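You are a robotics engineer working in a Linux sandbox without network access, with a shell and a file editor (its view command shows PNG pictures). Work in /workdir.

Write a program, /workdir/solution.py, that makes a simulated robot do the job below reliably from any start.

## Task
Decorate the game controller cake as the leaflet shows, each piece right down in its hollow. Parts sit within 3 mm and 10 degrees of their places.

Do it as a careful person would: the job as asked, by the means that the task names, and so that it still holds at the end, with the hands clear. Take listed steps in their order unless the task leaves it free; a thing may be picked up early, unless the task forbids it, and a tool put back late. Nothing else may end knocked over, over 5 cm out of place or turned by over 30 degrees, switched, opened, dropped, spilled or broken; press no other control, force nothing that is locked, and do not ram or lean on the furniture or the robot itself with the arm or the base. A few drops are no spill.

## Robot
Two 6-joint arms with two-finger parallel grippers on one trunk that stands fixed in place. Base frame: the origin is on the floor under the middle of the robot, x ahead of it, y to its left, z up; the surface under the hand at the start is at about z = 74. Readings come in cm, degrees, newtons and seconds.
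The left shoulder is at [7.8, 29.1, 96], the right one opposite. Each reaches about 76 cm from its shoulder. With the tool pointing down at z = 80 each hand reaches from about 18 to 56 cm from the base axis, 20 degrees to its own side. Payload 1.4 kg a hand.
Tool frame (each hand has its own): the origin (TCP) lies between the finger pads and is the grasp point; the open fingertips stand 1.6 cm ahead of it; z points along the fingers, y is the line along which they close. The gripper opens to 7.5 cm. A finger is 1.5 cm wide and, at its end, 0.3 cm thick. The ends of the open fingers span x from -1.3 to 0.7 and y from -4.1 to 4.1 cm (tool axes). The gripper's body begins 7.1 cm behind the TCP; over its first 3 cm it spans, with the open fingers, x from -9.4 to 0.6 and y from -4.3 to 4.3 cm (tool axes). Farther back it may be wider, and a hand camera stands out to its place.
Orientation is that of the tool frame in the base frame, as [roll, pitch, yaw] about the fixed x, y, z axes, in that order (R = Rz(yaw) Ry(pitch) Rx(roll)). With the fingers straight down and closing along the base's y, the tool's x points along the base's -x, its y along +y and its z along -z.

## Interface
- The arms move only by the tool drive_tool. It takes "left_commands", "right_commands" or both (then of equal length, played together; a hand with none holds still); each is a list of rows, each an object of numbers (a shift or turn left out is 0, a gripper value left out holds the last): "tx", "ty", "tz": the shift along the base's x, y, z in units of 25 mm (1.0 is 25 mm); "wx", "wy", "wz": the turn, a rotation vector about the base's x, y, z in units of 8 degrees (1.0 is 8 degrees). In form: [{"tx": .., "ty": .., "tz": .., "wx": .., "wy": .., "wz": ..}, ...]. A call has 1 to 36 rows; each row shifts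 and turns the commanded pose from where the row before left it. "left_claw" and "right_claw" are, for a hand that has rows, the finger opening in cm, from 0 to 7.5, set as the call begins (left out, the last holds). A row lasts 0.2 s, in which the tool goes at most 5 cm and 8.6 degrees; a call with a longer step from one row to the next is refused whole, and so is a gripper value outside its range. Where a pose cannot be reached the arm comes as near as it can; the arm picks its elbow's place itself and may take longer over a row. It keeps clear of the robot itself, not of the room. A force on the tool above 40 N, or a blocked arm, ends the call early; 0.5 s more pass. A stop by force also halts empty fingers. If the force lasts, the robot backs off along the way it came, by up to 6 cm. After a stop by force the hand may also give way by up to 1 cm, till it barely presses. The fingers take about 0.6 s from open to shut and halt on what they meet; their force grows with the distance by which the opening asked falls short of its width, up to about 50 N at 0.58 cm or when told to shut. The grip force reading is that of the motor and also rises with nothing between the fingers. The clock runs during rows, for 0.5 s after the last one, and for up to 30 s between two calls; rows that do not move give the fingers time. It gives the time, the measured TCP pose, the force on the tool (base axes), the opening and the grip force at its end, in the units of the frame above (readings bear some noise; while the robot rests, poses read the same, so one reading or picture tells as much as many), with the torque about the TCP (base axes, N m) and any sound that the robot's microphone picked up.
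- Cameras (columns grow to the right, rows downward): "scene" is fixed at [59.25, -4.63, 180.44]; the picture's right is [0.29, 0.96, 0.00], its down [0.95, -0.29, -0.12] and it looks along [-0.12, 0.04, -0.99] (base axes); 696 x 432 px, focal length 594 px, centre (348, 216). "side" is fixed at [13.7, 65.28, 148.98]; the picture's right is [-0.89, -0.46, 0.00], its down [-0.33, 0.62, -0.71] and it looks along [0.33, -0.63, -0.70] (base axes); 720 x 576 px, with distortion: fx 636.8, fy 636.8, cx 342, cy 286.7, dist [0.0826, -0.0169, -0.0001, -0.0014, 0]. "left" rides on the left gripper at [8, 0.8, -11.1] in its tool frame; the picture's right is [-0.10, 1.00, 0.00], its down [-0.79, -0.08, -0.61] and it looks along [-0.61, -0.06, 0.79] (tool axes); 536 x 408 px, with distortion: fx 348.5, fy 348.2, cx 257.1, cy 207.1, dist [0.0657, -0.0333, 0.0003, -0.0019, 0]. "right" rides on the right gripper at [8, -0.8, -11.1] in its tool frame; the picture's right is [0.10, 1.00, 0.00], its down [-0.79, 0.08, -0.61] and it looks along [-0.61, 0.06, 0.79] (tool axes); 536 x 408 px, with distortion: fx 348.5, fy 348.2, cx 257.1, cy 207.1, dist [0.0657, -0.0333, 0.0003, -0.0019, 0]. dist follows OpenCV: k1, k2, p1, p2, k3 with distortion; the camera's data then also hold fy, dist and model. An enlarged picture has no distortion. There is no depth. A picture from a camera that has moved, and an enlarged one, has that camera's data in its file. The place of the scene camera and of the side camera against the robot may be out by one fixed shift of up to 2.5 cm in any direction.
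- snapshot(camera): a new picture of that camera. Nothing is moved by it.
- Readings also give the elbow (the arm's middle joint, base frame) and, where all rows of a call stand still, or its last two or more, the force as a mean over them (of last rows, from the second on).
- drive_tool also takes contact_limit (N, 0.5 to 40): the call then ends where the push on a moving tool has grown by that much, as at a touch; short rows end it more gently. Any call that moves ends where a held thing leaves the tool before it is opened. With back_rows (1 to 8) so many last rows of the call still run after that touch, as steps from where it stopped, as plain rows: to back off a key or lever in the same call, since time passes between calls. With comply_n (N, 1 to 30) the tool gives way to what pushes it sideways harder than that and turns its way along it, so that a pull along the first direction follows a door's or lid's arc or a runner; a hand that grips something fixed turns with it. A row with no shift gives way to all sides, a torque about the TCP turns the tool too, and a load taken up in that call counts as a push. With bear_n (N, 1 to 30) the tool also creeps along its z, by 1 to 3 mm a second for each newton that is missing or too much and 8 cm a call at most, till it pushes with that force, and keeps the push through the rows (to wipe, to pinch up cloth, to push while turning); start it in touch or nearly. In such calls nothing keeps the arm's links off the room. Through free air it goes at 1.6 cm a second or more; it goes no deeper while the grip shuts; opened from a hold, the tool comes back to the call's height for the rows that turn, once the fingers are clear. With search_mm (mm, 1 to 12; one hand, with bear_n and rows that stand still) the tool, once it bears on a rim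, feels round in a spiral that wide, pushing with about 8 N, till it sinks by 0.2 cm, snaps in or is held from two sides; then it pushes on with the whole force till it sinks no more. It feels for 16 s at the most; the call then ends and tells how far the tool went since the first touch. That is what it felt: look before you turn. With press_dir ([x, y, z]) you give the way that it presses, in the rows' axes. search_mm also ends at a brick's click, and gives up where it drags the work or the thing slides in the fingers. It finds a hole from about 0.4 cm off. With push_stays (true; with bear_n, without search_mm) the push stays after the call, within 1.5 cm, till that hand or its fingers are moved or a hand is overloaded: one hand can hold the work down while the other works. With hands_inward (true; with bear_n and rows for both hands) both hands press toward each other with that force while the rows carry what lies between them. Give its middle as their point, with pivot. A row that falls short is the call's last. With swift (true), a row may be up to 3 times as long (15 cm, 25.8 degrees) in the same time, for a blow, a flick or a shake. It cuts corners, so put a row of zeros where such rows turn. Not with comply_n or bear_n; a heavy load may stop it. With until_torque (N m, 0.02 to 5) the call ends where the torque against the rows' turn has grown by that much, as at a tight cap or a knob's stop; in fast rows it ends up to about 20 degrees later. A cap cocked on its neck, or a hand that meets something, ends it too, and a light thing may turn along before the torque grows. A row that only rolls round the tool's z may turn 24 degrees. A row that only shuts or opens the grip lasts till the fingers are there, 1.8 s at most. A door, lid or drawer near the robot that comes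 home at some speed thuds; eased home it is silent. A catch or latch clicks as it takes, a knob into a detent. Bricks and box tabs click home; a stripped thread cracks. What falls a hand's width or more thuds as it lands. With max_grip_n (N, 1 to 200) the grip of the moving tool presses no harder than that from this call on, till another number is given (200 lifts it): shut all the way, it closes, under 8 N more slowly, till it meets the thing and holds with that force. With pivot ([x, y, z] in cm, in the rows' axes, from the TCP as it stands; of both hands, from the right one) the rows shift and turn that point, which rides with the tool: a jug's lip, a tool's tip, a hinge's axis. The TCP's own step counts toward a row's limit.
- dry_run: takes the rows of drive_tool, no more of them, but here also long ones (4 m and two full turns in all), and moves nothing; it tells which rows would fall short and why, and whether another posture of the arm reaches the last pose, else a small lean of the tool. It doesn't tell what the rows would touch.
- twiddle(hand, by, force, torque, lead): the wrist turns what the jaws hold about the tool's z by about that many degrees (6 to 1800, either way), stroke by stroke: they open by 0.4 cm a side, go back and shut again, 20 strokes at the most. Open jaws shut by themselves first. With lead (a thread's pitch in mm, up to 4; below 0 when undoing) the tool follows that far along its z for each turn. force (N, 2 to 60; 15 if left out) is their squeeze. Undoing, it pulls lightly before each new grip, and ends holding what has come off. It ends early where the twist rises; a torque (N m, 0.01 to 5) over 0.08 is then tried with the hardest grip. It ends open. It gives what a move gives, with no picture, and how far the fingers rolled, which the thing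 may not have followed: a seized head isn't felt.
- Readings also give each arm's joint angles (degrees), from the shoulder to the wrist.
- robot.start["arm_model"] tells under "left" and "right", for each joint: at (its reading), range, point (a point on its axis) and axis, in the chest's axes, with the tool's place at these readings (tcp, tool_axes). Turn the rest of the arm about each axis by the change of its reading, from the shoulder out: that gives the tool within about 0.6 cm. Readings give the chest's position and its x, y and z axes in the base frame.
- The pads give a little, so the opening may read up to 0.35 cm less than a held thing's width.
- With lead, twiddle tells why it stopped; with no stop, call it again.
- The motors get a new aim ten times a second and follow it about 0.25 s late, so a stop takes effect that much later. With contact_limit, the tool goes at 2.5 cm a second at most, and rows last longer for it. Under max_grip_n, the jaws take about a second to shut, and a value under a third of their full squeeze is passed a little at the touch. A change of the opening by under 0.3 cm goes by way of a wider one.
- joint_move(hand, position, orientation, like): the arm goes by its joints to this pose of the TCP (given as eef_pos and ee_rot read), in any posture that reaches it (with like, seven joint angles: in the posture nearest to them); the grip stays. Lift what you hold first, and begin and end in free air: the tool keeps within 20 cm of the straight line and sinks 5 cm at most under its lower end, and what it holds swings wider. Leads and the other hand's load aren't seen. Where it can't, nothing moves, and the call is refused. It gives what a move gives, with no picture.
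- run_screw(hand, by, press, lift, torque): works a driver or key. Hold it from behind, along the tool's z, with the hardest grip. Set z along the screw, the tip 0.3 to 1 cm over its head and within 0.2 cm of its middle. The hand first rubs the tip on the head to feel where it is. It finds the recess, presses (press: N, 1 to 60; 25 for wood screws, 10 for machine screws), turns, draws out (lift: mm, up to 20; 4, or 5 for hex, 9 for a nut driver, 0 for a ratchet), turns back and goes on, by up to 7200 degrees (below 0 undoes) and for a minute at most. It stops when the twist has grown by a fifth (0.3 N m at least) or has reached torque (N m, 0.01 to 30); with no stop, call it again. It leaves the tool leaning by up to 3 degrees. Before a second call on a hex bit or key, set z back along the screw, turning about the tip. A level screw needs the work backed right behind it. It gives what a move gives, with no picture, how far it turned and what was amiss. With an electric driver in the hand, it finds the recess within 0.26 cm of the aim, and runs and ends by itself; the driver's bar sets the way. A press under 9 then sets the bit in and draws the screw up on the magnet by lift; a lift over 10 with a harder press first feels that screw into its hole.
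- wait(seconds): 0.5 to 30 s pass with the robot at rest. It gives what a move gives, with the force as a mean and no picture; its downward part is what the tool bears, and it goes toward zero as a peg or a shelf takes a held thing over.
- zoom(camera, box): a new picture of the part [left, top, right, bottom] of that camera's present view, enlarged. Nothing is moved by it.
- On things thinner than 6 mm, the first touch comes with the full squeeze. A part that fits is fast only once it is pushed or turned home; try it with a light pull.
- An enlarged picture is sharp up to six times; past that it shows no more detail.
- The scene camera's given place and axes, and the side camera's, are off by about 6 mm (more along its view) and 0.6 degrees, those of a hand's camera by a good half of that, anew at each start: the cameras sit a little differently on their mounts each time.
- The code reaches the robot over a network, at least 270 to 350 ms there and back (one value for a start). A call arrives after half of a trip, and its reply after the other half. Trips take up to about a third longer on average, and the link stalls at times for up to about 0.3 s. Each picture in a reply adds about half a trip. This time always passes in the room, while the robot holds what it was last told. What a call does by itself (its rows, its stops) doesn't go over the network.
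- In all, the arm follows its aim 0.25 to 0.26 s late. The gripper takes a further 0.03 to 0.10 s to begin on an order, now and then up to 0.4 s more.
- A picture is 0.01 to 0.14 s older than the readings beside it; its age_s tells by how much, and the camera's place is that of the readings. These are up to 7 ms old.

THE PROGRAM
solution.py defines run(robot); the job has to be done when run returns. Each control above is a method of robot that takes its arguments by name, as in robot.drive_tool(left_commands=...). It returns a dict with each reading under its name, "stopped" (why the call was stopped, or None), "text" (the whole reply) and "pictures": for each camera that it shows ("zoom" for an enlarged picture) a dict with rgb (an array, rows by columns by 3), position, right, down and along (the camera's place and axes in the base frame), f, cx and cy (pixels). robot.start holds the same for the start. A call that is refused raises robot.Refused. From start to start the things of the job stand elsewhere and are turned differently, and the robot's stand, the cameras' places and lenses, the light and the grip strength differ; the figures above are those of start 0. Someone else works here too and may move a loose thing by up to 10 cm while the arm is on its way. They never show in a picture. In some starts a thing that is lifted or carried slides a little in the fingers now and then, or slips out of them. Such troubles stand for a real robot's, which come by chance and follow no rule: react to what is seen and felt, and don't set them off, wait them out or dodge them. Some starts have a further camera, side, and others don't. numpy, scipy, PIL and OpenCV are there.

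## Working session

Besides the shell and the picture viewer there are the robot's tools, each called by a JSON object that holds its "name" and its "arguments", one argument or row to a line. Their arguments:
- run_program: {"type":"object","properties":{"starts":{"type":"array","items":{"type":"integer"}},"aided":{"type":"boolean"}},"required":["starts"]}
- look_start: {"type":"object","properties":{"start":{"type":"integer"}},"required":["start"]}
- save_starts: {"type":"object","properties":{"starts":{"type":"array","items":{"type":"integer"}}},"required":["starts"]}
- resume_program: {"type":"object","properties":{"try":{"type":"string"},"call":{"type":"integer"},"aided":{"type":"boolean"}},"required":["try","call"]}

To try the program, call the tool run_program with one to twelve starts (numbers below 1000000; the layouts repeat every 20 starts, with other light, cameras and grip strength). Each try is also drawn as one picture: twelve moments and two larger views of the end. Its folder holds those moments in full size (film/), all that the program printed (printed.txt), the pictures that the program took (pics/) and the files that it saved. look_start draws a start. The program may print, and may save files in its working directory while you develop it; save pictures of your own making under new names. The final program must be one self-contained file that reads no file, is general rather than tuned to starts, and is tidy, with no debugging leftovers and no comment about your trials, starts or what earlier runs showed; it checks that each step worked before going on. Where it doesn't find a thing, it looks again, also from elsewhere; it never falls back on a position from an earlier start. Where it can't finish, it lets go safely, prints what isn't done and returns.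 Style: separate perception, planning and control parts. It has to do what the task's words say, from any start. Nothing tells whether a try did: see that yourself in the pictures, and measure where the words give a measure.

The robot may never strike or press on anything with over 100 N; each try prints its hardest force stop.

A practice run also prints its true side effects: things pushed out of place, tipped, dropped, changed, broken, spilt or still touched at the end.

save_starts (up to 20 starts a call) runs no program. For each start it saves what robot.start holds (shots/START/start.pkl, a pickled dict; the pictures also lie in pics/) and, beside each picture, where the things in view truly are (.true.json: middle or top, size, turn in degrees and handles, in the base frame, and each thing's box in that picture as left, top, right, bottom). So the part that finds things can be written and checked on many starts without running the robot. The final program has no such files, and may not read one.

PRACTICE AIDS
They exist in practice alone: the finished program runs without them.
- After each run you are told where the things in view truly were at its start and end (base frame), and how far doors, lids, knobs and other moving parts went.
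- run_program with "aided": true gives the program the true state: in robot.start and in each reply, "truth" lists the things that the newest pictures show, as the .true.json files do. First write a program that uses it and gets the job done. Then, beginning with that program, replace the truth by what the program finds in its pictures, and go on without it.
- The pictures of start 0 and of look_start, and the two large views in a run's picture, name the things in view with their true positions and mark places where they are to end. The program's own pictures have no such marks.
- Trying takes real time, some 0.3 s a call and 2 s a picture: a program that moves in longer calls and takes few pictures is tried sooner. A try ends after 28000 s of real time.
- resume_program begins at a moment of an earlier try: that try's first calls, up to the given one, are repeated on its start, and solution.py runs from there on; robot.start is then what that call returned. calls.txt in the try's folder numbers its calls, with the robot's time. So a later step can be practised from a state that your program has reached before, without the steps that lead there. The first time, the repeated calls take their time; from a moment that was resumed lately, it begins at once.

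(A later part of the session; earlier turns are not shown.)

```bash
cd /workdir; cat src/g_planning.py
```

```text
# =====================================================================================================================
# Planning: where an arm can stand, how it gets there, from where it looks, and how it holds a piece.
# =====================================================================================================================

OPEN = 7.5
PICK_GAP, RELEASE_GAP = 0.65, 0.3  # between each open finger and the piece
TRAVEL_GAP, CRUISE_GAP = 1.5, 2.5  # between a travelling arm and the things, at the ends of its way and in between
ARM_GAP = 4.5  # between the arms
HOVER = 0.8  # how far over its hollow a piece is lined up
REGRASP_COST = 6.0


def balls(body, angles):
    """Middles and radii of balls that hold the arm; those of the links come first."""
    joints = body.kinematics.joints(angles)
    links = [joints[..., :3, :] + part * np.diff(joints, axis=-2) for part in (1 / 3, 2 / 3, 1)]
    middles = np.concatenate(links + [carry(body.tool(angles), HAND_BALLS[:, :3])], -2)
    return middles, np.r_[[LINK_RADIUS] * 9, HAND_BALLS[:, 3]]


def gap_between(first, second):
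    distances = np.linalg.norm(first[0][..., None, :] - second[0], axis=-1)
    return (distances - first[1][:, None] - second[1]).min((-2, -1))


def path_along(start, corners, step):
    """Joint angles on the straight ways from the start through the corners, at most this angle apart."""
    legs = [np.linspace(a, b, int(np.abs(b - a).max() / step) + 2)[1:] for a, b in zip([start, *corners], corners)]
    return np.vstack([start, *legs])


def raised(angles, height):
    """Angles at which the tool is about so much higher and turned alike."""
    return angles + height / 42 * np.array([0, -1, 0, 1, 0, 0])


def over(limit, value):
    return np.maximum(value - limit, 0)


def looking_down(elevation, unlike=(), angle=50, axis=EZ):
    """Cost of a view: it should be near, so many degrees over the plane across an axis, and at an angle to some others."""
    def cost(rays, distances):
        alike = sum((over(angle_between(rays, ray) / DEG, angle) / 15) ** 2 for ray in unlike)
        return ((np.arcsin(np.abs(0.9999 * rays @ axis)) / DEG - elevation) / 10) ** 2 + distances / 6 + alike
    return cost


def looking_along(direction, distance):
    """Cost of a view that should have this direction and distance."""
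    def cost(rays, distances):
        return (angle_between(rays, direction) / (12 * DEG)) ** 2 + ((distances - distance) / 6) ** 2
    return cost


@dataclass
class Grasps:
    """Ways to hold a piece."""

    tools: np.ndarray  # poses of the tool in the piece's frame
    widths: np.ndarray
    bulks: np.ndarray  # in the tool's frame, the direction toward any part of the piece that is wider than that
    costs: np.ndarray

    def __getitem__(self, index):
        return Grasps(self.tools[index], self.widths[index], self.bulks[index], self.costs[index])


def on_pad(points, margin):
    near, far = finger_section(points[..., 2])[:2]
    return (points[..., 2] < FINGER[0, 0] - margin) & (points[..., 0] < near - margin) & (points[..., 0] > far + margin)


@cache
def grasps_of(shape):
    """All grasps in which the pads cover enough of a pinch and meet nothing else of the piece."""
    found = []
    for pinch in shape.pinches:
        face = lattice(*(np.unique(np.linspace(-half, half, 21)) for half in (pinch.half[0], 0, pinch.half[1])))
        bites = lattice(np.unique(pinch.half[0] * np.array([-0.7, 0, 0.7])), [0], pinch.half[1] * np.array([-1, -0.7, -0.35, 0, 0.35, 0.7, 1]))
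        inner = [carry(inverse(pinch.frame), (part[:, None] * t + part * (1 - t)).reshape(-1, 3))
                 for part in shape.parts for t in (0.5, 0.8)]
        wider = np.unique(np.round([p * [1, 0, 1] for p in np.vstack(inner) if abs(p[1]) > pinch.width / 2 + 0.05], 1), axis=0)
        bulk = unit(wider.reshape(-1, 3).sum(0))
        symmetry = np.sum(np.isclose(shape.alike @ pinch.frame[:3, 1::2], pinch.frame[:3, 1::2]).all((1, 2)))
        for rotation in about(1, np.arange(0, 360 / symmetry - 3, 7.5) * DEG):
            tools = pose(rotation, bites - 1.15 * rotation[:, 2])
            covered = on_pad(carry(inverse(tools), face), 0.05)
            spans = [np.linalg.norm(np.ptp(face[row], axis=0)) * (0.7 if pinch.half[0] else 1) if row.any() else 0
                     for row in covered]
            free = ~on_pad(carry(inverse(tools), wider.reshape(-1, 3)), -0.25).any(1)
            found += [(pinch.frame @ tool, pinch.width, bulk @ rotation, pinch.cost + 5 * over(span, 0.85) + 0.4 * abs(bite[0]))
                      for tool, span, bite, clear in zip(tools, spans, bites, free) if clear and span > 0.38]
    return Grasps(*map(np.array, zip(*found)))


def levelled(shape, place):
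    """The same place; a round shape is turned about its axis till its y is level."""
    if not shape.round or abs(place[2, 2]) > 0.999:
        return place
    return place @ pose(about(2, np.arctan2(place[2, 1], place[2, 0])))


def gripped(shape, relative):
    """The pose in the tool's frame that a piece takes when the flat pads close on it at this pose."""
    closing = relative[1, :3]
    largest = np.abs(closing) == np.abs(closing).max()
    axis = unit(closing * ([1, 1, 0] if shape.round and not largest[2] else largest))
    way = np.cross(relative[:3, :3] @ axis, EY)
    return pose(turn(unit(way) * np.arcsin(np.linalg.norm(way))) @ relative[:3, :3], relative[:3, 3] * [1, 0, 1])


@dataclass
class Stances:
    """For each grasp, the best joint angles at which it holds a piece at some place, that place, and their cost."""

    costs: np.ndarray
    angles: np.ndarray
    places: np.ndarray


class Planner:
    """Plans among what a scene holds, leaving out the piece that is being handled."""

    MARGINS = (0, 0.25, 0.5, 0.75, 1.25, 2, 3, 4)

    def __init__(self, scene, piece=None):
        self.scene, self.piece = scene, piece
        heights = scene.heights(piece)
        self.layers = [cv2.dilate(heights, disc(margin / CELL)) for margin in self.MARGINS]
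        self.walls = distances_from(heights > scene.table + 30)

    def clearance(self, points):
        """How far points are from the things under and beside them, up to the widest margin."""
        index, height = np.ravel_multi_index(cells(points), PLAN.shape[:2]), np.float32(points[..., 2])
        gap = np.minimum(height - self.layers[0].take(index), self.MARGINS[-1])
        for layer, margin in zip(self.layers[1:], self.MARGINS):
            gap = np.minimum(gap, np.maximum(height - layer.take(index), margin + CELL / 2))
        return gap

    def gaps(self, body, angles, openings):
        """Clearance of the fingertips, and of the rest of the arm, which needs more the farther back it is."""
        gaps = self.clearance(carry(body.tool(angles), gripper_points(openings)))
        gaps = gaps - 0.04 * over(2, np.linalg.norm(gripper_points(0), axis=-1))
        links = self.walls[cells(body.kinematics.joints(angles))].min(-1) - LINK_RADIUS
        return gaps[..., :TIP_POINTS].min(-1), np.minimum(gaps[..., TIP_POINTS:].min(-1), links)

    def headroom(self, arm, path):
        """Clearance of the arm and its load along a path, as if the whole table were as high as the cake."""
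        tools = arm.body.tool(path)
        points = carry(tools, np.r_[gripper_points(arm.opening), arm.load_points()])
        return np.min([*self.gaps(arm.body, path, arm.opening), points[..., 2].min(-1) - self.scene.cake[2, 3],
                       self.clearance(points[:, len(GRIPPER_SURFACE[0]) - 1:]).min(-1)], 0)

    def ascent(self, arm, angles):
        """Joint angles on the way up from these till the arm is free to travel.

        The way is straight as far as the joints allow that with ease, and goes on about the shoulder.
        """
        kinematics, heights = arm.kinematics, np.arange(0.5, 14, 0.5)[:, None]
        path = arm.body.angles(shifted(arm.body.tool(angles), heights * EZ))
        easy = (kinematics.room(path) > -0.5 * DEG) & ((path[:, 2] - kinematics.crank > 33 * DEG) | (heights[:, 0] < 3))
        count = np.argmin(np.r_[easy, False])
        path = np.vstack([angles, path[:count]])
        path = kinematics.limited(np.vstack([path, raised(path[-1], heights[:len(heights) - count])]))
        return path[:1 + np.argmax(np.r_[self.headroom(arm, path)[:-1] > TRAVEL_GAP + 0.2, True])]

    def is_clear(self, arm, path, margin):
        """Whether a path keeps off the other arm, and off the things by a margin that narrows only toward its ends."""
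        gap, room, places = self.headroom(arm, path), arm.kinematics.room(path), arm.body.tool(path)[:, :2, 3]
        runs = np.linalg.norm(places[:, None] - places[[0, -1]], axis=-1)
        needed = np.minimum(np.minimum(gap[[0, -1]], TRAVEL_GAP) - 0.1 + 0.15 * runs, margin).min(1)
        from_other = gap_between(balls(arm.body, path), balls(arm.other.body, arm.other.angles))
        return (np.all(gap >= needed) and room.min() >= min(0, room[0], room[-1]) - 1e-6
                and from_other.min() >= min(ARM_GAP, from_other[0] - 0.3))

    def routes(self, arm, goal):
        """Corners of the clear ways to the goal: first those with room to spare, and of these the lowest."""
        start = arm.angles
        ways = [[goal]] + [[raised(start, up), raised(goal, down), goal] for up, down in
                           sorted(itertools.product((0, 3, 6, 10, 15), repeat=2), key=sum)[1:]]
        ways += [[raised(start, up), arm.home, raised(goal, down), goal] for up, down in itertools.product((0, 5, 12), repeat=2)]
        return (corners for margin in (CRUISE_GAP, TRAVEL_GAP) for corners in map(arm.kinematics.limited, ways)
                if self.is_clear(arm, path_along(start, corners, 1.2 * DEG), margin))

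    def viewpoints(self, arm, target, radius, cost, others):
        """Joint angles from which the arm's camera sees a target of this radius, the best first.

        The cost is a function of the directions of view and of the distances. `others` are the other arm's angles.
        """
        body, toward = arm.body, target - arm.body.kinematics.base
        headings = np.arctan2(toward[1], toward[0]) + np.arange(-105, 106, 15) * DEG
        rotations = about(2, headings)[:, None] @ about(1, np.arange(15, -50, -7.5) * DEG) @ Kinematics.DOWN
        looks = unit([(0, -0.33, 1), (0.35, -0.36, 1), (-0.35, -0.36, 1), (0, -0.05, 1)][:3 + (arm.opening > 7)])
        rotations, looks, distances = map(np.array, zip(*itertools.product(rotations.reshape(-1, 3, 3), looks, (19, 23, 28, 34, 42, 50))))
        rays = (rotations @ body.mount[:3, :3] @ looks[..., None])[..., 0]
        angles = body.angles(pose(rotations, target - distances[:, None] * rays - rotations @ body.mount[:3, 3]))
        room = body.kinematics.room(angles)
        costs = cost(rays, distances) + np.abs(looks[:, 0]) + 0.5 * np.abs(angles - arm.angles).max(-1) + np.exp(-room / (6 * DEG))
        order = np.argsort(np.where(room > 2.5 * DEG, costs, np.inf))[:min(900, np.sum(room > 2.5 * DEG))]
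        angles, rays, costs = angles[order], rays[order], costs[order]
        line = target - rays[:, None] * (radius + np.arange(0.5, 19, 0.7))[:, None]
        middles, radii = balls(arm.other.body, others)
        costs += 8 * over(np.minimum(self.clearance(line).min(1), gap_between((line, np.zeros(27)), (middles[:-4], radii[:-4]))), 1.0)
        costs += 2 * over(gap_between((line, np.zeros(27)), (middles[-3:], radii[-3:])), 0)
        free = (self.headroom(arm, angles) > TRAVEL_GAP + 0.5) & (gap_between(balls(body, angles), (middles, radii)) > ARM_GAP + 2.5)
        return angles[free][np.argsort(costs[free])]


class Handling(Planner):
    """Plans how one piece gets into one hollow, by way of the table where it needs a new grasp or the other hand."""

    def __init__(self, scene, arms, piece, hollow, tried):
        super().__init__(scene, piece)
        self.arms, self.hollow, self.shape, self.grasps = arms, hollow, piece.shape, grasps_of(piece.shape)
        self.tried = tried  # arms and their angles, which count as less good for another time

    def stances(self, arm, places, grasps, gap, exact=False):
        """The best stances for holding a piece at any of the places with the fingers this much apart from it.

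        An exact stance is one for fine work, with a well bent elbow and the camera high enough to see.
        """
        body, kinematics = arm.body, arm.body.kinematics
        places = (np.reshape(places, (-1, 1, 4, 4)) @ pose(self.shape.alike)).reshape(-1, 4, 4)
        slants, downs = (places[:, 2, :3] @ grasps.tools[:, :3, axis].T for axis in (1, 2))
        which, grasp = np.nonzero((np.abs(slants) < np.sin(22 * DEG)) & (downs < -np.cos((48 if exact else 55) * DEG)))
        tools, openings = places[which] @ grasps.tools[grasp], np.minimum(grasps.widths[grasp] + 2 * gap, OPEN)
        keep = self.clearance(carry(tools, gripper_points(openings, 4))).min(-1, initial=1) > 0.12
        keep &= np.sum(tools[:, 2, :3] * grasps.bulks[grasp], 1) < 0.4
        which, grasp, tools, openings = which[keep], grasp[keep], tools[keep], openings[keep]
        angles, above = body.angles(tools), body.angles(shifted(tools, 4 * EZ))
        room = np.minimum(kinematics.room(angles), kinematics.room(above))
        keep = room > 2 * DEG
        which, grasp, angles, room, openings = which[keep], grasp[keep], angles[keep], room[keep], openings[keep]
        tips, rest = self.gaps(body, angles, openings)
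        bend, lean = angles[:, 2] - kinematics.crank, np.arccos(-downs[which, grasp])
        costs = (4 * np.exp(-tips / 0.25) + 4 * np.exp(-rest / 0.4) + 2 * np.exp(-room / (6 * DEG))
                 + (slants[which, grasp] / 0.2) ** 2 + (1 + 2 * exact) * (over(bend, 50 * DEG) / (25 * DEG)) ** 2
                 + exact * (over(25 * DEG, lean) / (16 * DEG)) ** 2 + 0.3 * lean + 0.15 * np.abs(angles[:, 4:]).sum(1))
        costs += sum(2.5 * (np.abs(angles - used).max(1) < 10 * DEG) for user, used in self.tried if user is arm)
        hand, parked = carry(body.tool(angles), HAND_BALLS[:, :3]), balls(arm.other.body, arm.other.home)
        from_other = np.min([gap_between((hand + height * EZ, HAND_BALLS[:, 3]), parked) for height in (0, 5, 10)], 0)
        costs[(tips < 0.12) | (rest < 0.2) | (from_other < ARM_GAP + 0.5)] = np.inf
        count = len(grasps.costs)
        best = Stances(np.full(count, np.inf), np.zeros((count, 6)), np.zeros((count, 4, 4)))
        order = np.argsort(-costs)
        best.costs[grasp[order]], best.angles[grasp[order]] = costs[order], angles[order]
        best.places[grasp[order]] = places[which[order]]
        return best

    def insertions(self, arm, grasps):
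        return self.stances(arm, shifted(self.scene.cake @ self.hollow.seat(), 0.25 * EZ), grasps, RELEASE_GAP, True)

    def free_spots(self):
        """Points on the table or a board, clear of everything, within easy reach of one arm or of both."""
        heights, scene = self.layers[0], self.scene
        flat = (cv2.dilate(heights, disc(1)) - heights < 0.1) & (heights < scene.table + 1.1) & scene.open
        space = distances_from(~flat | footprint(carry(scene.cake, TRAY)))
        merit = 2 * np.minimum(space, 6) + np.minimum(distances_from(heights > scene.table + 3), 13)
        merit, spots = np.where(space > self.shape.radius + 1.2, merit, -np.inf), []
        reaches = [np.abs(np.linalg.norm(PLAN - arm.body.kinematics.base[:2], axis=-1) - 34) for arm in self.arms]
        for reach in 2 * (reaches + [np.max(reaches, 0)]):
            index = np.unravel_index(np.argmax(merit - 0.7 * reach), merit.shape)
            if np.isfinite(merit[index]):
                spots.append(np.r_[PLAN[index], heights[index]])
                merit = np.where(np.linalg.norm(PLAN - PLAN[index], axis=-1) < 7, -np.inf, merit)
        return spots

    def layovers(self):
        """Poses in which the piece can be left, each followed by leaning poses that fall into it, and their costs."""
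        shape, spots, found = self.shape, self.free_spots(), []
        for number, rest in enumerate(shape.rests[:2]):
            rotations = yaws(12) @ raising(rest)
            wobbly = shape is STICK and number == 0
            for spot, rotation in itertools.product(spots, rotations[distinct(shape, rotations, 10 * DEG)]):
                axes = [axis for axis in rotation.T[:2] if abs(axis[2]) < 0.1 and not wobbly]
                leaning = np.array([rotation] + [turn(way * 13 * DEG * axis) @ rotation for axis in axes for way in (-1, 1)])
                found.append((pose(leaning, spot + shape.drop(leaning)[:, None] * EZ), REGRASP_COST * (1 + wobbly)))
        return found

    def puts(self, arm, places, grasps):
        """Stances for leaving the piece at a layover: level if that is as easy, else leaning."""
        level, leaning = (self.stances(arm, some, grasps, PICK_GAP) for some in (places[:1], places[1:]))
        better = leaning.costs + 1 < level.costs
        return level.costs, Stances(np.where(better, leaning.costs + 1, level.costs),
                                    np.where(better[:, None], leaning.angles, level.angles),
                                    np.where(better[:, None, None], leaning.places, level.places))

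    @cached_property
    def direct(self):
        """For each arm and grasp, what it costs to put the piece straight into the hollow."""
        return np.array([self.insertions(arm, self.grasps).costs for arm in self.arms])

    @cached_property
    def prospects(self):
        """The layovers with what it costs from each till the piece is in, and that cost for each arm and grasp."""
        layovers, onward = self.layovers(), self.direct
        if not layovers:
            return [], onward
        both = [[self.puts(arm, places, self.grasps) for arm in self.arms] for places, _ in layovers]
        picks, puts = np.moveaxis([[(pick, put.costs) for pick, put in row] for row in both], 2, 0)
        for _ in range(3):
            values = np.array([cost for _, cost in layovers]) + (picks + self.grasps.costs + onward).min((1, 2))
            onward = np.minimum(self.direct, (puts + values[:, None, None]).min(0))
        return [(places, value) for (places, _), value in zip(layovers, values) if np.isfinite(value)], onward

    def choose_grasp(self):
        """The arm, its angles and the grasp that leads to the hollow most easily; None if none does."""
        place = levelled(self.shape, self.piece.pose)
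        askew = [nudged(place, np.r_[0, 0, 0, tilt * way + 5 * DEG * EZ * (index % 2)])
                 for tilt in (7 * DEG, 14 * DEG) for index, way in enumerate(yaws(10)[:, :, 0])]
        for places in (place, askew):
            picks = [self.stances(arm, places, self.grasps, PICK_GAP) for arm in self.arms]
            start = np.array([pick.costs for pick in picks]) + self.grasps.costs
            if start.min() < 8:
                break
        totals = start + self.direct
        if totals.min() > start.min() + 2 * REGRASP_COST:
            totals = start + self.prospects[1]
        number, grasp = np.unravel_index(np.argmin(totals), totals.shape)
        if np.isfinite(totals.min()):
            return self.arms[number], picks[number].angles[grasp], self.grasps[[grasp]]
        return None

    def choose_destination(self, arm, may_insert):
        """Where the arm should take what it holds: its angles, the piece's pose, and whether that is the hollow."""
        held = replace(arm.grasp, tools=inverse(arm.hold)[None])
        best = insertion = self.insertions(arm, held)
        cost = best.costs[0] if may_insert else np.inf
        if cost > 2 * REGRASP_COST:
            for places, value in self.prospects[0]:
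                _, put = self.puts(arm, places, held)
                if put.costs[0] + value < cost:
                    best, cost = put, put.costs[0] + value
        return (best.angles[0], best.places[0], best is insertion) if np.isfinite(cost) else (*self.refuge(arm), False)

    def refuge(self, arm):
        """The arm's angles and the piece's pose for leaving it anyhow on a free spot, as low as the fingers allow."""
        options = []
        for spot in self.free_spots():
            toward = spot - arm.kinematics.base
            rotation = about(2, np.arctan2(toward[1], toward[0])) @ about(1, -10 * DEG) @ Kinematics.DOWN
            lowest = (np.r_[arm.load_points(), gripper_points(0, 4) + 0.3 * EZ] @ rotation[2]).min()
            tool = pose(rotation, spot - lowest * EZ)
            angles = arm.body.angles(tool)
            if arm.kinematics.room(angles) > 0:
                options.append((min(self.gaps(arm.body, angles, OPEN)[1], 1) - 0.01 * np.linalg.norm(toward), angles, tool @ arm.hold))
        if not options:
            raise Setback(f"there is nowhere to put the {self.piece.name}")
        return max(options, key=lambda option: option[0])[1:]
```

```bash
cd /workdir; cat src/h_control.py; cat t44.py
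```

```text
# =====================================================================================================================
# Control: driving one arm, its gripper and its camera.
# =====================================================================================================================


class Arm:
    """Drives an arm by its joint angles and makes up for the friction and the slack in its joints.

    A joint stays where it is while its aim is within a band about it, whose middle is off by a sag. So a move is
    aimed at the far edge of the band, and ends with the aim back in the middle. Both are learnt from move to move.
    """

    BAND = np.array([0.46, 0.35, 0.45, 0.7, 0.89, 0.91]) * DEG  # half widths without a load
    GROWTH = np.array([0, 0.025, 0.019, 0.06, 0, 0]) * DEG  # of these, for each cm that the hand is out from the joint
    SCATTER = np.array([0.12, 0.27, 0.35, 0.27, 0.1, 0.15]) * DEG  # of where a joint stops
    PLAY = np.array([0.17, 0.1, 0.1, 0.1, 0.1, 0.13]) * DEG
    GRIP_FORCE = 22

    def __init__(self, robot, side):
        self.robot, self.side, self.other = robot, side, None
        self.body = Body(side, robot.start)
        self.kinematics = self.body.kinematics
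        lens = robot.start["pictures"][side]
        self.picture_size, self.focal, self.centre = np.array(lens["rgb"].shape[1::-1]), lens["f"], (lens["cx"], lens["cy"])
        self.read = self.aim = self.kinematics.solve(read_pose(robot.start, side))
        self.adrift = True  # whether the aim that the robot holds is known only roughly
        self.slack, self.widening, self.sag = np.zeros((3, 6))
        self.opening = robot.start[side + "_gripper_width"]
        self.piece = self.grasp = self.hold = None  # what it holds, how, and the pose of that in the tool's frame
        self.home = self.stance(18, 5, 24, 5, 5)

    def stance(self, out, bearing, height, lean, heading):
        """Angles for a tool pose given about the arm's base: bearing and heading count outward, height from the table."""
        bearing, heading = np.sign(self.kinematics.base[1]) * np.array([bearing, heading]) * DEG
        position = self.kinematics.base * [1, 1, 0] + [out * np.cos(bearing), out * np.sin(bearing), TABLE_LEVEL + height]
        return self.kinematics.solve(pose(about(2, heading) @ about(1, -lean * DEG) @ Kinematics.DOWN, position))

    @property
    def angles(self):
        return self.read - self.slack * self.body.slack()

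    @property
    def tool(self):
        return self.body.tool(self.angles)

    def load_points(self):
        return carry(self.hold, self.piece.shape.points) if self.piece else np.zeros((0, 3))

    def parts(self, tool=None):
        """Convex parts of the arm, for leaving it out of the other camera's pictures."""
        tool, joints = self.tool if tool is None else tool, self.kinematics.joints(self.angles)
        ball = rounded_box(np.full(3, 2 * LINK_RADIUS), LINK_RADIUS)
        return ([carry(tool, part) for part in gripper_parts(self.opening) + [CAMERA_BOX]]
                + [np.r_[ball + start, ball + end] for start, end in zip(joints, joints[1:])])

    def band(self, angles):
        arms = carry(self.kinematics.forward(angles), [HAND_MIDDLE]) - self.kinematics.joints(angles)[:3]
        levers = np.abs(arms @ about(2, angles[0])[:, 0])
        return self.BAND + self.GROWTH * np.r_[0, levers, 0, 0] + self.widening

    def call(self, control, **arguments):
        try:
            return getattr(self.robot, control)(**arguments)
        except self.robot.Refused as refusal:
            raise Setback(f"{control} was refused: {refusal}") from refusal

    def take_in(self, reply, aim):
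        """Notes the reply to a move that was to end at this aim."""
        read = self.kinematics.solve(read_pose(reply, self.side))
        self.slack = np.clip(self.slack + (read - self.read) / self.PLAY, -1, 1)
        self.read, self.opening, self.aim = read, reply[self.side + "_gripper_width"], aim
        hindrance = reply["stopped"] or "out of reach" in reply["text"] and "it can go no farther"
        if hindrance:
            self.aim, self.adrift = self.kinematics.limited(self.read), True
        if self.piece and self.opening < self.grasp.widths[0] - 0.7:
            raise Setback(f"the {self.lose().name} slipped out of the fingers")
        if hindrance:
            raise Setback(f"the {self.side} arm was stopped: {hindrance}")

    def lose(self):
        """Takes the piece as no longer held, and as being somewhere near where it was. Returns it."""
        piece, self.piece = self.piece, None
        piece.pose, piece.sure = self.tool @ self.hold, False
        return piece

    def commands(self, aims):
        """The argument that has the robot go through these joint aims, a row for each."""
        tools = self.kinematics.forward([self.aim, *aims])
        steps = [difference(to, start) / np.repeat([2.5, 8 * DEG], 3) for start, to in zip(tools, tools[1:])]
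        return {self.side + "_commands": [dict(zip(("tx", "ty", "tz", "wx", "wy", "wz"), step.tolist())) for step in steps]}

    def drive(self, aims, **options):
        for first in range(0, len(aims), 36):
            batch = self.kinematics.limited(aims[first:first + 36])
            self.take_in(self.call("drive_tool", **self.commands(batch), **options), batch[-1])

    def can_follow(self, corners):
        """Whether the robot would let the arm go this way."""
        path = path_along(self.aim, corners, 4 * DEG)
        aims = self.kinematics.limited(path[:0:-(1 + len(path) // 36)][::-1])
        return "fall short" not in self.call("dry_run", **self.commands(aims))["text"]

    def rows_to(self, start, goal, step):
        """Aims from one aim to another, so that the tool goes at most `step` cm and twice as many degrees a row."""
        tools = self.kinematics.forward(np.linspace(start, goal, 9))
        moves = 8 * np.array([difference(to, at) for at, to in zip(tools, tools[1:])])
        size = max(np.linalg.norm(moves[:, :3], axis=1).max(), np.linalg.norm(moves[:, 3:], axis=1).max() / DEG / 2,
                   np.abs(goal - start).max() / DEG / 2)
        return list(np.linspace(start, goal, int(size / step) + 2)[1:])

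    def follow(self, corners, step, pause=0, free=True):
        """Moves the joints straight from corner to corner, with so many rows of rest at each.

        The bands are learnt from where the joints stop or creep to, if the move is meant to be free of any touch.
        """
        aims, at, ways = [self.aim], self.angles, np.zeros(6)
        for corner in corners:
            turned = (np.abs(corner - at) > 0.005 * DEG) & (np.sign(corner - at) != ways)
            ways = np.where(turned, np.sign(corner - at), ways)
            if turned.any():
                aims += self.rows_to(aims[-1], at - self.sag + ways * self.band(at) * np.where(turned, 0.8, 1), 3.5)
            aims += self.rows_to(aims[-1], corner - self.sag + ways * self.band(corner), step)
            aims, at = aims + [aims[-1]] * pause, corner
        self.drive(aims[1:] + [aims[-1]] * (2 - pause) + self.rows_to(aims[-1], at - self.sag, 3.5))
        if free and not self.adrift and self.kinematics.room(at) > 1.5 * DEG:
            lesson = np.clip(self.angles - at, -0.8 * DEG, 0.8 * DEG)
            crept = np.abs(lesson) > 0.35 * DEG
            self.sag = np.clip(self.sag + np.where(ways != 0, 0.2, 0.7 * crept) * lesson, -1.5 * DEG, 1.5 * DEG)
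            self.widening = np.clip(self.widening - 0.08 * lesson * ways, -0.3 * DEG, 0.6 * DEG)

    def swing(self, corners):
        """A long move through free air, after which the robot is told its aim anew if that is in doubt."""
        self.follow(corners, 3.0 if self.piece else 3.8, 1)
        if self.adrift or np.abs(self.angles - corners[-1]).max() > 3 * DEG:
            tool = self.kinematics.forward(self.aim)
            turned = Rotation.from_matrix(tool[:3, :3]).as_euler("xyz", degrees=True)
            with suppress(self.robot.Refused):
                self.take_in(self.robot.joint_move(hand=self.side, position=tool[:3, 3].tolist(), orientation=turned.tolist(),
                                                   like=self.kinematics.to_readings(self.aim).tolist()), self.aim)
                self.adrift = False
                self.follow(corners[-1:], 1.5)

    def slide(self, tool, step=1.2, free=True):
        """Takes the tool straight to a pose."""
        move = difference(tool, self.tool)
        parts = np.linspace(0, 1, int(np.linalg.norm(move[:3]) / 1.5) + 2)[1:]
        corners = self.body.angles(np.array([nudged(self.tool, part * move) for part in parts]))
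        if self.kinematics.room(corners).min() < -1.5 * DEG:
            raise Setback("the place is out of reach")
        self.follow(corners, step, free=free)

    def correction(self, goal, frame, tolerances, loose=()):
        """The joint steps that best bring a frame that rides on the tool to the goal.

        Only those joints are used whose moving is worth their scatter; that of the loose joints doesn't count.
        """
        now, free = self.tool @ frame, np.isin(np.arange(6), loose)
        miss = difference(goal, now) / tolerances
        slopes = np.array([difference(self.body.tool(self.angles + 1e-3 * way) @ frame, now) for way in np.eye(6)]).T
        slopes, options = slopes / 1e-3 / tolerances[:, None], []
        for chosen in itertools.product((False, True), repeat=6):
            used = np.array(chosen) | free
            step = used * np.linalg.lstsq(np.r_[slopes * used, np.eye(6) / (15 * DEG)], np.r_[miss, np.zeros(6)], rcond=None)[0]
            scatter = np.sum((slopes * (used & ~free) * self.SCATTER / 2) ** 2)
            options.append((np.sum((slopes @ step - miss) ** 2) + scatter + 0.7 * np.any(used & ~free), step))
        return min(options, key=lambda option: option[0])[1]

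    def trim(self, tool, tolerances):
        """Brings the tool to within tolerances of a pose nearby."""
        for _ in range(2):
            step = self.correction(tool, np.eye(4), tolerances)
            if step.any():
                self.follow([self.angles + 0.85 * step], 1.0, free=False)

    def lever(self):
        """How far the tool sinks for each radian of the shoulder."""
        return np.linalg.norm(self.tool[:2, 3] - self.kinematics.base[:2])

    def line_up(self, goal, frame, tolerances):
        """Brings a frame that rides on the tool to where a dip lowers it onto the goal. Returns the number of moves."""
        for count in range(7):
            step = self.correction(goal, frame, tolerances, [SHOULDER])
            height = step[SHOULDER] * self.lever()
            step[SHOULDER] = 0 if 0.6 * HOVER < height < 1.6 * HOVER else (height - HOVER) / self.lever()
            if not step.any():
                break
            self.follow([self.angles + (1 if abs(step).max() > 1.5 * DEG else 0.85) * step], 1.0, free=height > 0.4 * HOVER)
        return count

    def dip(self, depth):
        """Lowers the tool, or lifts it, by the shoulder alone, which keeps it on a known arc."""
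        self.follow([self.angles + depth / self.lever() * np.eye(6)[SHOULDER]], 0.25, free=False)

    def ease(self):
        """Stops pressing."""
        self.drive(self.rows_to(self.aim, self.angles - self.sag, 1.0))

    def spread(self, opening):
        """Sets the fingers so far apart."""
        self.piece = None
        self.drive([self.aim] * 3, **{self.side + "_claw": float(min(opening, OPEN))})

    def shut(self):
        self.drive([self.aim] * 6, **{self.side + "_claw": 0.0}, max_grip_n=self.GRIP_FORCE)

    def look(self, point=None, span=None):
        """A whole view, or one that is enlarged about a point so that it is `span` cm high there."""
        size, pixel, zoom = self.picture_size, self.picture_size / 2, 1.0
        if point is not None:
            inner = carry(inverse(self.tool @ self.body.mount), [point])[0]
            pixel, zoom = inner[:2] / inner[2] * self.focal + self.centre, np.clip(size[1] * inner[2] / self.focal / span, 1, 6)
        half = size / 2 / zoom
        middle = np.clip(pixel, half, size - half)
        picture = self.call("zoom", camera=self.side, box=np.r_[middle - half, middle + half].tolist())["pictures"]["zoom"]
        return View(picture, self.body, np.r_[self.read, self.slack], self.opening, self.other.parts())
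from t37 import *
# random layouts: does the planner get every piece into its hollow?
def dense(shape):
    out=[]
    for p in shape.parts:
        r=np.random.default_rng(0); a,b=r.integers(len(p),size=(2,1500)); t=r.random((1500,1)); out+=[p,p[a]*t+p[b]*(1-t)]
    return np.vstack(out)
def settle_on(g,shape,rot,xy):
    pts=dense(shape)
    def h(r): q=pts@r.T; return (g[cells(q+xy)]-q[:,2]).max()
    for st in(8,4,2,1):
        for _ in range(12):
            c=[turn(st*DEG*w)@rot for w in yaws(12)[:,:,0]]; hs=[h(r) for r in c]
            if min(hs)<h(rot)-.004: rot=c[int(np.argmin(hs))]
            else: break
    return pose(rot,np.r_[xy[:2],h(rot)])
def layout(seed):
    rng=np.random.default_rng(seed); runs=sorted(glob.glob('runs/022_start*')+glob.glob('runs/024_start*')+['runs/023_start%d'%s for s in(42,44,56)])
    run=runs[rng.integers(len(runs))]; R=Run(run); A={h:FakeArm(h,R.B[h]) for h in R.B}; A['left'].other,A['right'].other=A['right'],A['left']
    sc=R.scene(); g=sc.ground(); tray=distances_from(footprint(carry(sc.cake,TRAY))); hold=distances_from(footprint(sc.holders[0].parts()[0]))
    ys=sorted(b.pose[1,3] for b in sc.boards)
    for name in [h.piece for h in HOLLOWS]+['red button']:
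        shape=PIECES[name][0]
        while True:
            s=-1 if 'button' in name else 1; xy=np.array([rng.uniform(35,66),ys[s>0]+s*rng.uniform(-30,13),0])
            if abs(xy[1]-ys[s>0])>13 and xy[0]>39: continue
            rest=rng.choice(3,p=[.75,.2,.05] if shape is not CROSS else [1,0,0]); rot=about(2,rng.uniform(0,7))@raising(shape.rests[rest])
            fp=footprint(carry(pose(rot,xy),shape.points))
            if tray[fp].min()<.6 or hold[fp].min()<.3 or not grown(sc.open,-1)[fp].all() or any(np.linalg.norm(p.pose[:2,3]-xy[:2])<max(3.7,p.shape.radius+shape.radius) for p in sc.pieces): continue
            pl=pose(rot,np.r_[xy[:2],g[fp].max()+shape.drop(rot)])
            if np.ptp(g[fp])>.3: pl=settle_on(g,shape,rot,xy)
            if shape.round and nearest_rest(shape,pl[:3,:3])[2]>8*DEG and rng.random()<.8: continue
            sc.pieces.append(Thing(name,*PIECES[name],pl,True)); break
    return run,sc,list(A.values())
def chain(sc,arms,hollow,piece,say):
    log=[]
    for step in range(6):
        for a in arms: a.read,a.piece,a.opening=a.home,None,7.5
        P=Planner(sc,piece)
        if not any(len(P.viewpoints(a,piece.pose[:3,3],piece.shape.radius,looking_down(60),a.other.home)) for a in arms): return 'NO VIEW',log
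        H=Handling(sc,arms,piece,hollow,[]); c=H.choose_grasp()
        if c is None: return 'NO GRASP',log
        a,q,gr=c; a.opening=gr.widths[0]+1.3; top=H.ascent(a,q)[-1]
        if next(H.routes(a,top),None) is None: return 'NO WAY TO PICK',log
        a.read=q; tips,rest=H.gaps(a.body,q,a.opening); a.opening=gr.widths[0]; a.piece,a.grasp,a.hold=piece,gr,gripped(piece.shape,inverse(a.tool)@piece.pose)
        a.read=H.ascent(a,q)[-1]; q2,place,final=H.choose_destination(a,True); top=H.ascent(a,q2)[-1]
        log.append('%s w%.1f tips %.2f rest %.2f bend %.0f/%.0f'%('lr'[arms.index(a)],gr.widths[0],tips,rest,(q[2]-a.kinematics.crank)/DEG,(q2[2]-a.kinematics.crank)/DEG))
        if next(H.routes(a,top),None) is None: return 'NO WAY TO PUT',log
        if final:
            a.read=top; target=carry(sc.cake,[(*hollow.place,.4)])[0]
            V=H.viewpoints(a.other,target,.8,looking_down(32,[target-(a.body.tool(q2)@a.body.mount)[:3,3]],75),q2)
            piece.pose=sc.cake@hollow.seat()
            return ('ok' if any(next(H.routes(a.other,v),None) is not None for v in V[:6]) else 'NO WATCHER'),log
        piece.pose=pose(nearest_rest(piece.shape,place[:3,:3])[0],place[:3,3]); piece.pose[2,3]=sc.ground()[cells(place[:3,3])]+piece.shape.drop(piece.pose[:3,:3])
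    return 'ENDLESS',log
if __name__=='__main__':
  for seed in range(int(sys.argv[1]),int(sys.argv[2])):
    run,sc,arms=layout(seed); n=[]
    for hollow in [h for step in STEPS for h in sorted(step,key=lambda h:-(sc.cake@h.seat())[0,3])]:
        seat=sc.cake@hollow.seat(); piece=min((p for p in sc.pieces if p.name==hollow.piece and p not in sc.filled.values()),key=lambda p:np.linalg.norm(p.pose[:3,3]-seat[:3,3])); p0=piece.pose.copy()
        try: r,log=chain(sc,arms,hollow,piece,False)
        except Setback as e: r,log=str(e),[]
        n.append(len(log))
        if r!='ok' or len(log)>3: print('  ',seed,HOLLOWS.index(hollow),hollow.piece,p0[:3,3]-[0,0,sc.table],'tilt %.0f'%(angle_between(p0[:3,2],EZ)/DEG),r,log)
        piece.pose=seat; sc.filled[hollow]=piece
    print(seed,run[5:],n,flush=True)
```

{"name": "run_program", "arguments": {
  "starts": [66,79,69,75,77,73],
  "aided": false
}}

```text
start 66: the program ran to its end; ended at 1103 s after 527 calls; force stops 0; side effects: none; picture: runs/025_start66/film.png
truly, at the start (base frame, cm): controller cake middle [52.5, -4.6, 77.0], turned -87.0 degrees; pink sugar button middle [40.3, -32.2, 75.0], turned 27.0 degrees; green sugar button middle [36.0, -18.4, 75.0], turned -110.0 degrees; yellow sugar button middle [50.3, -25.6, 75.9], turned 63.0 degrees; orange sugar button middle [63.3, -25.3, 75.0], turned 10.0 degrees; sugar cross middle [54.6, 36.5, 74.9], turned 24.0 degrees; sugar bar middle [40.4, 25.7, 74.6], turned -16.0 degrees; chocolate thumb stick middle [45.9, 35.0, 76.4], turned -41.0 degrees; sugar bar middle [38.8, -5.3, 74.9], turned -110.0 degrees; chocolate thumb stick middle [35.9, 8.1, 76.4], turned 103.0 degrees; red sugar button middle [46.5, -35.5, 75.9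], turned 90.0 degrees; button board middle [51.5, -31.5, 74.5], turned -90.0 degrees; stick board middle [51.5, 24.5, 75.4], turned -90.0 degrees
truly, at the end (base frame, cm): controller cake middle [52.5, -4.6, 77.0], turned -87.0 degrees; pink sugar button middle [57.7, -13.2, 80.3], turned 49.0 degrees; green sugar button middle [55.3, -15.8, 80.3], turned -127.0 degrees; yellow sugar button middle [52.7, -13.4, 80.4], turned 179.0 degrees; orange sugar button middle [55.1, -10.8, 80.3], turned -6.0 degrees; sugar cross middle [54.4, 4.2, 80.3], turned 93.0 degrees; sugar bar middle [55.9, -2.5, 80.3], turned 93.0 degrees; chocolate thumb stick middle [50.0, -0.8, 80.4], turned -80.0 degrees; sugar bar middle [56.2, -6.4, 80.3], turned -87.0 degrees; chocolate thumb stick middle [50.3, -8.7, 80.4], turned 75.0 degrees; red sugar button middle [46.5, -35.5, 75.9], turned 90.0 degrees; button board middle [51.5, -31.5, 74.5], turned -90.0 degrees; stick board middle [51.5, 24.5, 75.4], turned -90.0 degrees
[149] All pieces are in place.

start 79: the program ran to its end; ended at 1069 s after 517 calls; force stops 0; side effects: none; picture: runs/025_start79/film.png
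truly, at the start (base frame, cm): controller cake middle [51.5, 11.5, 77.0], turned -90.0 degrees; pink sugar button middle [40.0, -10.7, 75.0], turned 13.0 degrees; green sugar button middle [56.1, -28.7, 74.9], turned 105.0 degrees; yellow sugar button middle [51.9, -15.7, 75.9], turned -161.0 degrees; orange sugar button middle [44.0, -7.4, 75.0], turned -175.0 degrees; sugar cross middle [51.9, 42.3, 75.9], turned 175.0 degrees; sugar bar middle [64.8, 41.4, 74.9], turned 11.0 degrees; chocolate thumb stick middle [35.8, 21.8, 76.4], turned 18.0 degrees; sugar bar middle [41.1, 38.3, 75.4], turned 167.0 degrees; chocolate thumb stick middle [43.3, 51.6, 76.4], turned -125.0 degrees; red sugar button middle [47.5, -21.8, 75.9], turned 94.0 degrees; stick board middle [51.9, 39.1, 75.4], turned -92.0 degrees; button board middle [52.2, -17.4, 74.5], turned -86.0 degrees
truly, at the end (base frame, cm): controller cake middle [51.5, 11.5, 77.0], turned -90.0 degrees; pink sugar button middle [56.3, 2.8, 80.3], turned 24.0 degrees; green sugar button middle [53.9, 0.3, 80.3], turned -116.0 degrees; yellow sugar button middle [51.3, 2.7, 80.4], turned -153.0 degrees; orange sugar button middle [53.8, 5.2, 80.3], turned 154.0 degrees; sugar cross middle [53.9, 20.3, 80.3], turned 180.0 degrees; sugar bar middle [55.1, 9.6, 80.3], turned -90.0 degrees; chocolate thumb stick middle [49.0, 15.5, 80.4], turned 14.0 degrees; sugar bar middle [55.1, 13.5, 80.3], turned -91.0 degrees; chocolate thumb stick middle [49.1, 7.5, 80.4], turned 164.0 degrees; red sugar button middle [47.5, -21.8, 75.9], turned 94.0 degrees; stick board middle [51.9, 39.1, 75.4], turned -92.0 degrees; button board middle [52.2, -17.4, 74.5], turned -86.0 degrees
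[153] All pieces are in place.

start 69: the program ran to its end; ended at 1241 s after 562 calls; force stops 0; side effects: none; picture: runs/025_start69/film.png
truly, at the start (base frame, cm): controller cake middle [40.4, 13.5, 77.0], turned 172.0 degrees; pink sugar button middle [46.0, -5.7, 75.0], turned 5.0 degrees; green sugar button middle [52.2, -20.1, 75.9], turned -171.0 degrees; yellow sugar button middle [63.1, -23.5, 75.0], turned 86.0 degrees; orange sugar button middle [53.3, -23.8, 75.9], turned -111.0 degrees; sugar cross middle [63.7, 46.7, 74.9], turned -34.0 degrees; sugar bar middle [47.9, 47.7, 75.9], turned -47.0 degrees; chocolate thumb stick middle [56.7, 51.4, 76.4], turned -128.0 degrees; sugar bar middle [46.0, 29.9, 75.4], turned -56.0 degrees; chocolate thumb stick middle [34.7, 35.2, 76.4], turned -144.0 degrees; red sugar button middle [46.5, -20.5, 75.9], turned 90.0 degrees; button board middle [51.5, -16.5, 74.5], turned -90.0 degrees; stick board middle [51.5, 39.5, 75.4], turned -90.0 degrees
truly, at the end (base frame, cm): controller cake middle [40.4, 13.5, 77.0], turned 172.0 degrees; pink sugar button middle [31.0, 9.8, 80.3], turned 101.0 degrees; green sugar button middle [28.8, 12.6, 80.3], turned 97.0 degrees; yellow sugar button middle [31.8, 14.8, 80.4], turned 51.0 degrees; orange sugar button middle [33.8, 11.9, 80.3], turned 104.0 degrees; sugar cross middle [48.8, 10.0, 80.3], turned -97.0 degrees; sugar bar middle [37.9, 10.2, 80.3], turned -7.0 degrees; chocolate thumb stick middle [36.8, 16.4, 80.4], turned -171.0 degrees; sugar bar middle [41.9, 9.7, 80.3], turned -7.0 degrees; chocolate thumb stick middle [44.7, 15.4, 80.4], turned 1.0 degrees; red sugar button middle [46.5, -20.5, 75.9], turned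 90.0 degrees; stick board middle [51.5, 39.5, 75.4], turned -90.0 degrees; button board middle [51.5, -16.5, 74.5], turned -90.0 degrees
[155] All pieces are in place.

start 75: the program ran to its end; ended at 1057 s after 500 calls; force stops 0; side effects: none; picture: runs/025_start75/film.png
truly, at the start (base frame, cm): controller cake middle [52.2, 0.2, 77.0], turned -88.0 degrees; pink sugar button middle [51.0, -32.2, 75.9], turned 156.0 degrees; green sugar button middle [48.9, -26.3, 75.9], turned 137.0 degrees; yellow sugar button middle [37.2, 6.2, 75.0], turned 179.0 degrees; orange sugar button middle [52.5, -21.4, 75.9], turned 164.0 degrees; sugar cross middle [43.7, 39.4, 74.9], turned 75.0 degrees; sugar bar middle [35.4, 21.1, 74.9], turned -15.0 degrees; chocolate thumb stick middle [36.7, 31.8, 76.4], turned -130.0 degrees; sugar bar middle [55.4, 37.6, 75.3], turned 71.0 degrees; chocolate thumb stick middle [64.0, 29.5, 75.2], turned 44.0 degrees; red sugar button middle [47.4, -30.6, 75.9], turned 87.0 degrees; stick board middle [52.1, 27.9, 75.4], turned -92.0 degrees; button board middle [52.6, -26.8, 74.5], turned -93.0 degrees; folded blue t-shirt middle [49.2, 77.1, 77.1], turned -89.0 degrees; folded navy t-shirt middle [49.5, 77.5, 75.0], turned -91.0 degrees
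truly, at the end (base frame, cm): controller cake middle [52.2, 0.2, 77.0], turned -88.0 degrees; pink sugar button middle [57.2, -8.4, 80.3], turned 180.0 degrees; green sugar button middle [54.8, -11.0, 80.3], turned 179.0 degrees; yellow sugar button middle [52.3, -8.6, 80.4], turned 135.0 degrees; orange sugar button middle [54.8, -6.1, 80.3], turned -172.0 degrees; sugar cross middle [54.3, 9.1, 80.3], turned 1.0 degrees; sugar bar middle [55.8, -1.6, 80.3], turned 94.0 degrees; chocolate thumb stick middle [49.6, 4.2, 80.4], turned -154.0 degrees; sugar bar middle [55.7, 2.3, 80.3], turned -88.0 degrees; chocolate thumb stick middle [49.8, -3.9, 80.4], turned 15.0 degrees; red sugar button middle [47.4, -30.6, 75.9], turned 87.0 degrees; stick board middle [52.0, 27.9, 75.4], turned -92.0 degrees; button board middle [52.6, -26.8, 74.5], turned -93.0 degrees
[145] All pieces are in place.

start 77: the program ran to its end; ended at 1224 s after 577 calls; force stops 0; side effects: none; picture: runs/025_start77/film.png
truly, at the start (base frame, cm): controller cake middle [51.5, 6.5, 77.0], turned -90.0 degrees; pink sugar button middle [38.6, -15.8, 75.0], turned 159.0 degrees; green sugar button middle [64.7, -3.3, 75.0], turned -143.0 degrees; yellow sugar button middle [37.7, 1.0, 75.0], turned 128.0 degrees; orange sugar button middle [56.5, -35.4, 75.0], turned 104.0 degrees; sugar cross middle [43.2, 35.5, 75.9], turned 6.0 degrees; sugar bar middle [38.2, 23.4, 74.9], turned 55.0 degrees; chocolate thumb stick middle [53.8, 35.4, 77.4], turned 173.0 degrees; sugar bar middle [62.5, 37.3, 74.6], turned -120.0 degrees; chocolate thumb stick middle [51.1, 45.6, 76.4], turned 59.0 degrees; red sugar button middle [48.8, -25.1, 75.9], turned 91.0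 degrees; stick board middle [51.3, 34.9, 75.4], turned -95.0 degrees; button board middle [53.7, -21.0, 74.5], turned -89.0 degrees
truly, at the end (base frame, cm): controller cake middle [51.5, 6.5, 77.0], turned -90.0 degrees; pink sugar button middle [56.5, -2.3, 80.3], turned 177.0 degrees; green sugar button middle [53.8, -4.8, 80.3], turned -175.0 degrees; yellow sugar button middle [51.4, -2.3, 80.4], turned 115.0 degrees; orange sugar button middle [53.8, 0.1, 80.3], turned 128.0 degrees; sugar cross middle [53.9, 15.3, 80.3], turned 0.0 degrees; sugar bar middle [55.0, 4.6, 80.3], turned 90.0 degrees; chocolate thumb stick middle [49.1, 2.5, 80.4], turned 145.0 degrees; sugar bar middle [55.1, 8.6, 80.3], turned 92.0 degrees; chocolate thumb stick middle [49.2, 10.5, 80.4], turned 17.0 degrees; red sugar button middle [48.8, -25.1, 75.9], turned 91.0 degrees; stick board middle [51.3, 34.9, 75.4], turned -95.0 degrees; button board middle [53.7, -21.0, 74.5], turned -89.0 degrees
[72] bar: the bar is no longer where it was
[161] All pieces are in place.

start 73: the program ran to its end; ended at 967 s after 474 calls; force stops 0; side effects: none; picture: runs/025_start73/film.png
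truly, at the start (base frame, cm): controller cake middle [42.0, -7.0, 77.0], turned 14.0 degrees; pink sugar button middle [58.0, -31.9, 75.9], turned -9.0 degrees; green sugar button middle [66.5, -38.4, 75.0], turned 77.0 degrees; yellow sugar button middle [58.0, -44.5, 75.0], turned -172.0 degrees; orange sugar button middle [41.1, -29.3, 75.0], turned 93.0 degrees; sugar cross middle [67.5, 37.5, 75.4], turned -97.0 degrees; sugar bar middle [50.8, 13.3, 74.9], turned -174.0 degrees; chocolate thumb stick middle [45.3, 11.6, 76.4], turned 115.0 degrees; sugar bar middle [41.7, 34.1, 74.9], turned -171.0 degrees; chocolate thumb stick middle [39.4, 28.5, 76.4], turned 53.0 degrees; red sugar button middle [48.0, -35.7, 75.9], turned 91.0 degrees; button board middle [52.9, -31.6, 74.5], turned -89.0 degrees; folded blue t-shirt middle [49.2, 72.1, 77.1], turned -89.0 degrees; stick board middle [58.5, 25.9, 75.4], turned -84.0 degrees; folded navy t-shirt middle [49.5, 72.5, 75.0], turned -91.0 degrees
truly, at the end (base frame, cm): controller cake middle [42.0, -7.0, 77.0], turned 14.0 degrees; pink sugar button middle [49.3, -0.2, 80.3], turned -1.0 degrees; green sugar button middle [52.2, -1.9, 80.3], turned 113.0 degrees; yellow sugar button middle [50.5, -5.0, 80.4], turned -145.0 degrees; orange sugar button middle [47.4, -3.2, 80.3], turned -80.0 degrees; sugar cross middle [32.8, -6.9, 80.3], turned -166.0 degrees; sugar bar middle [43.0, -3.0, 80.3], turned -166.0 degrees; chocolate thumb stick middle [46.5, -8.4, 80.4], turned 84.0 degrees; sugar bar middle [39.1, -4.0, 80.3], turned -164.0 degrees; chocolate thumb stick middle [38.6, -10.3, 80.4], turned 7.0 degrees; red sugar button middle [48.0, -35.7, 75.9], turned 91.0 degrees; button board middle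 [52.9, -31.6, 74.5], turned -89.0 degrees; stick board middle [58.5, 25.9, 75.4], turned -84.0 degrees
[137] All pieces are in place.
```

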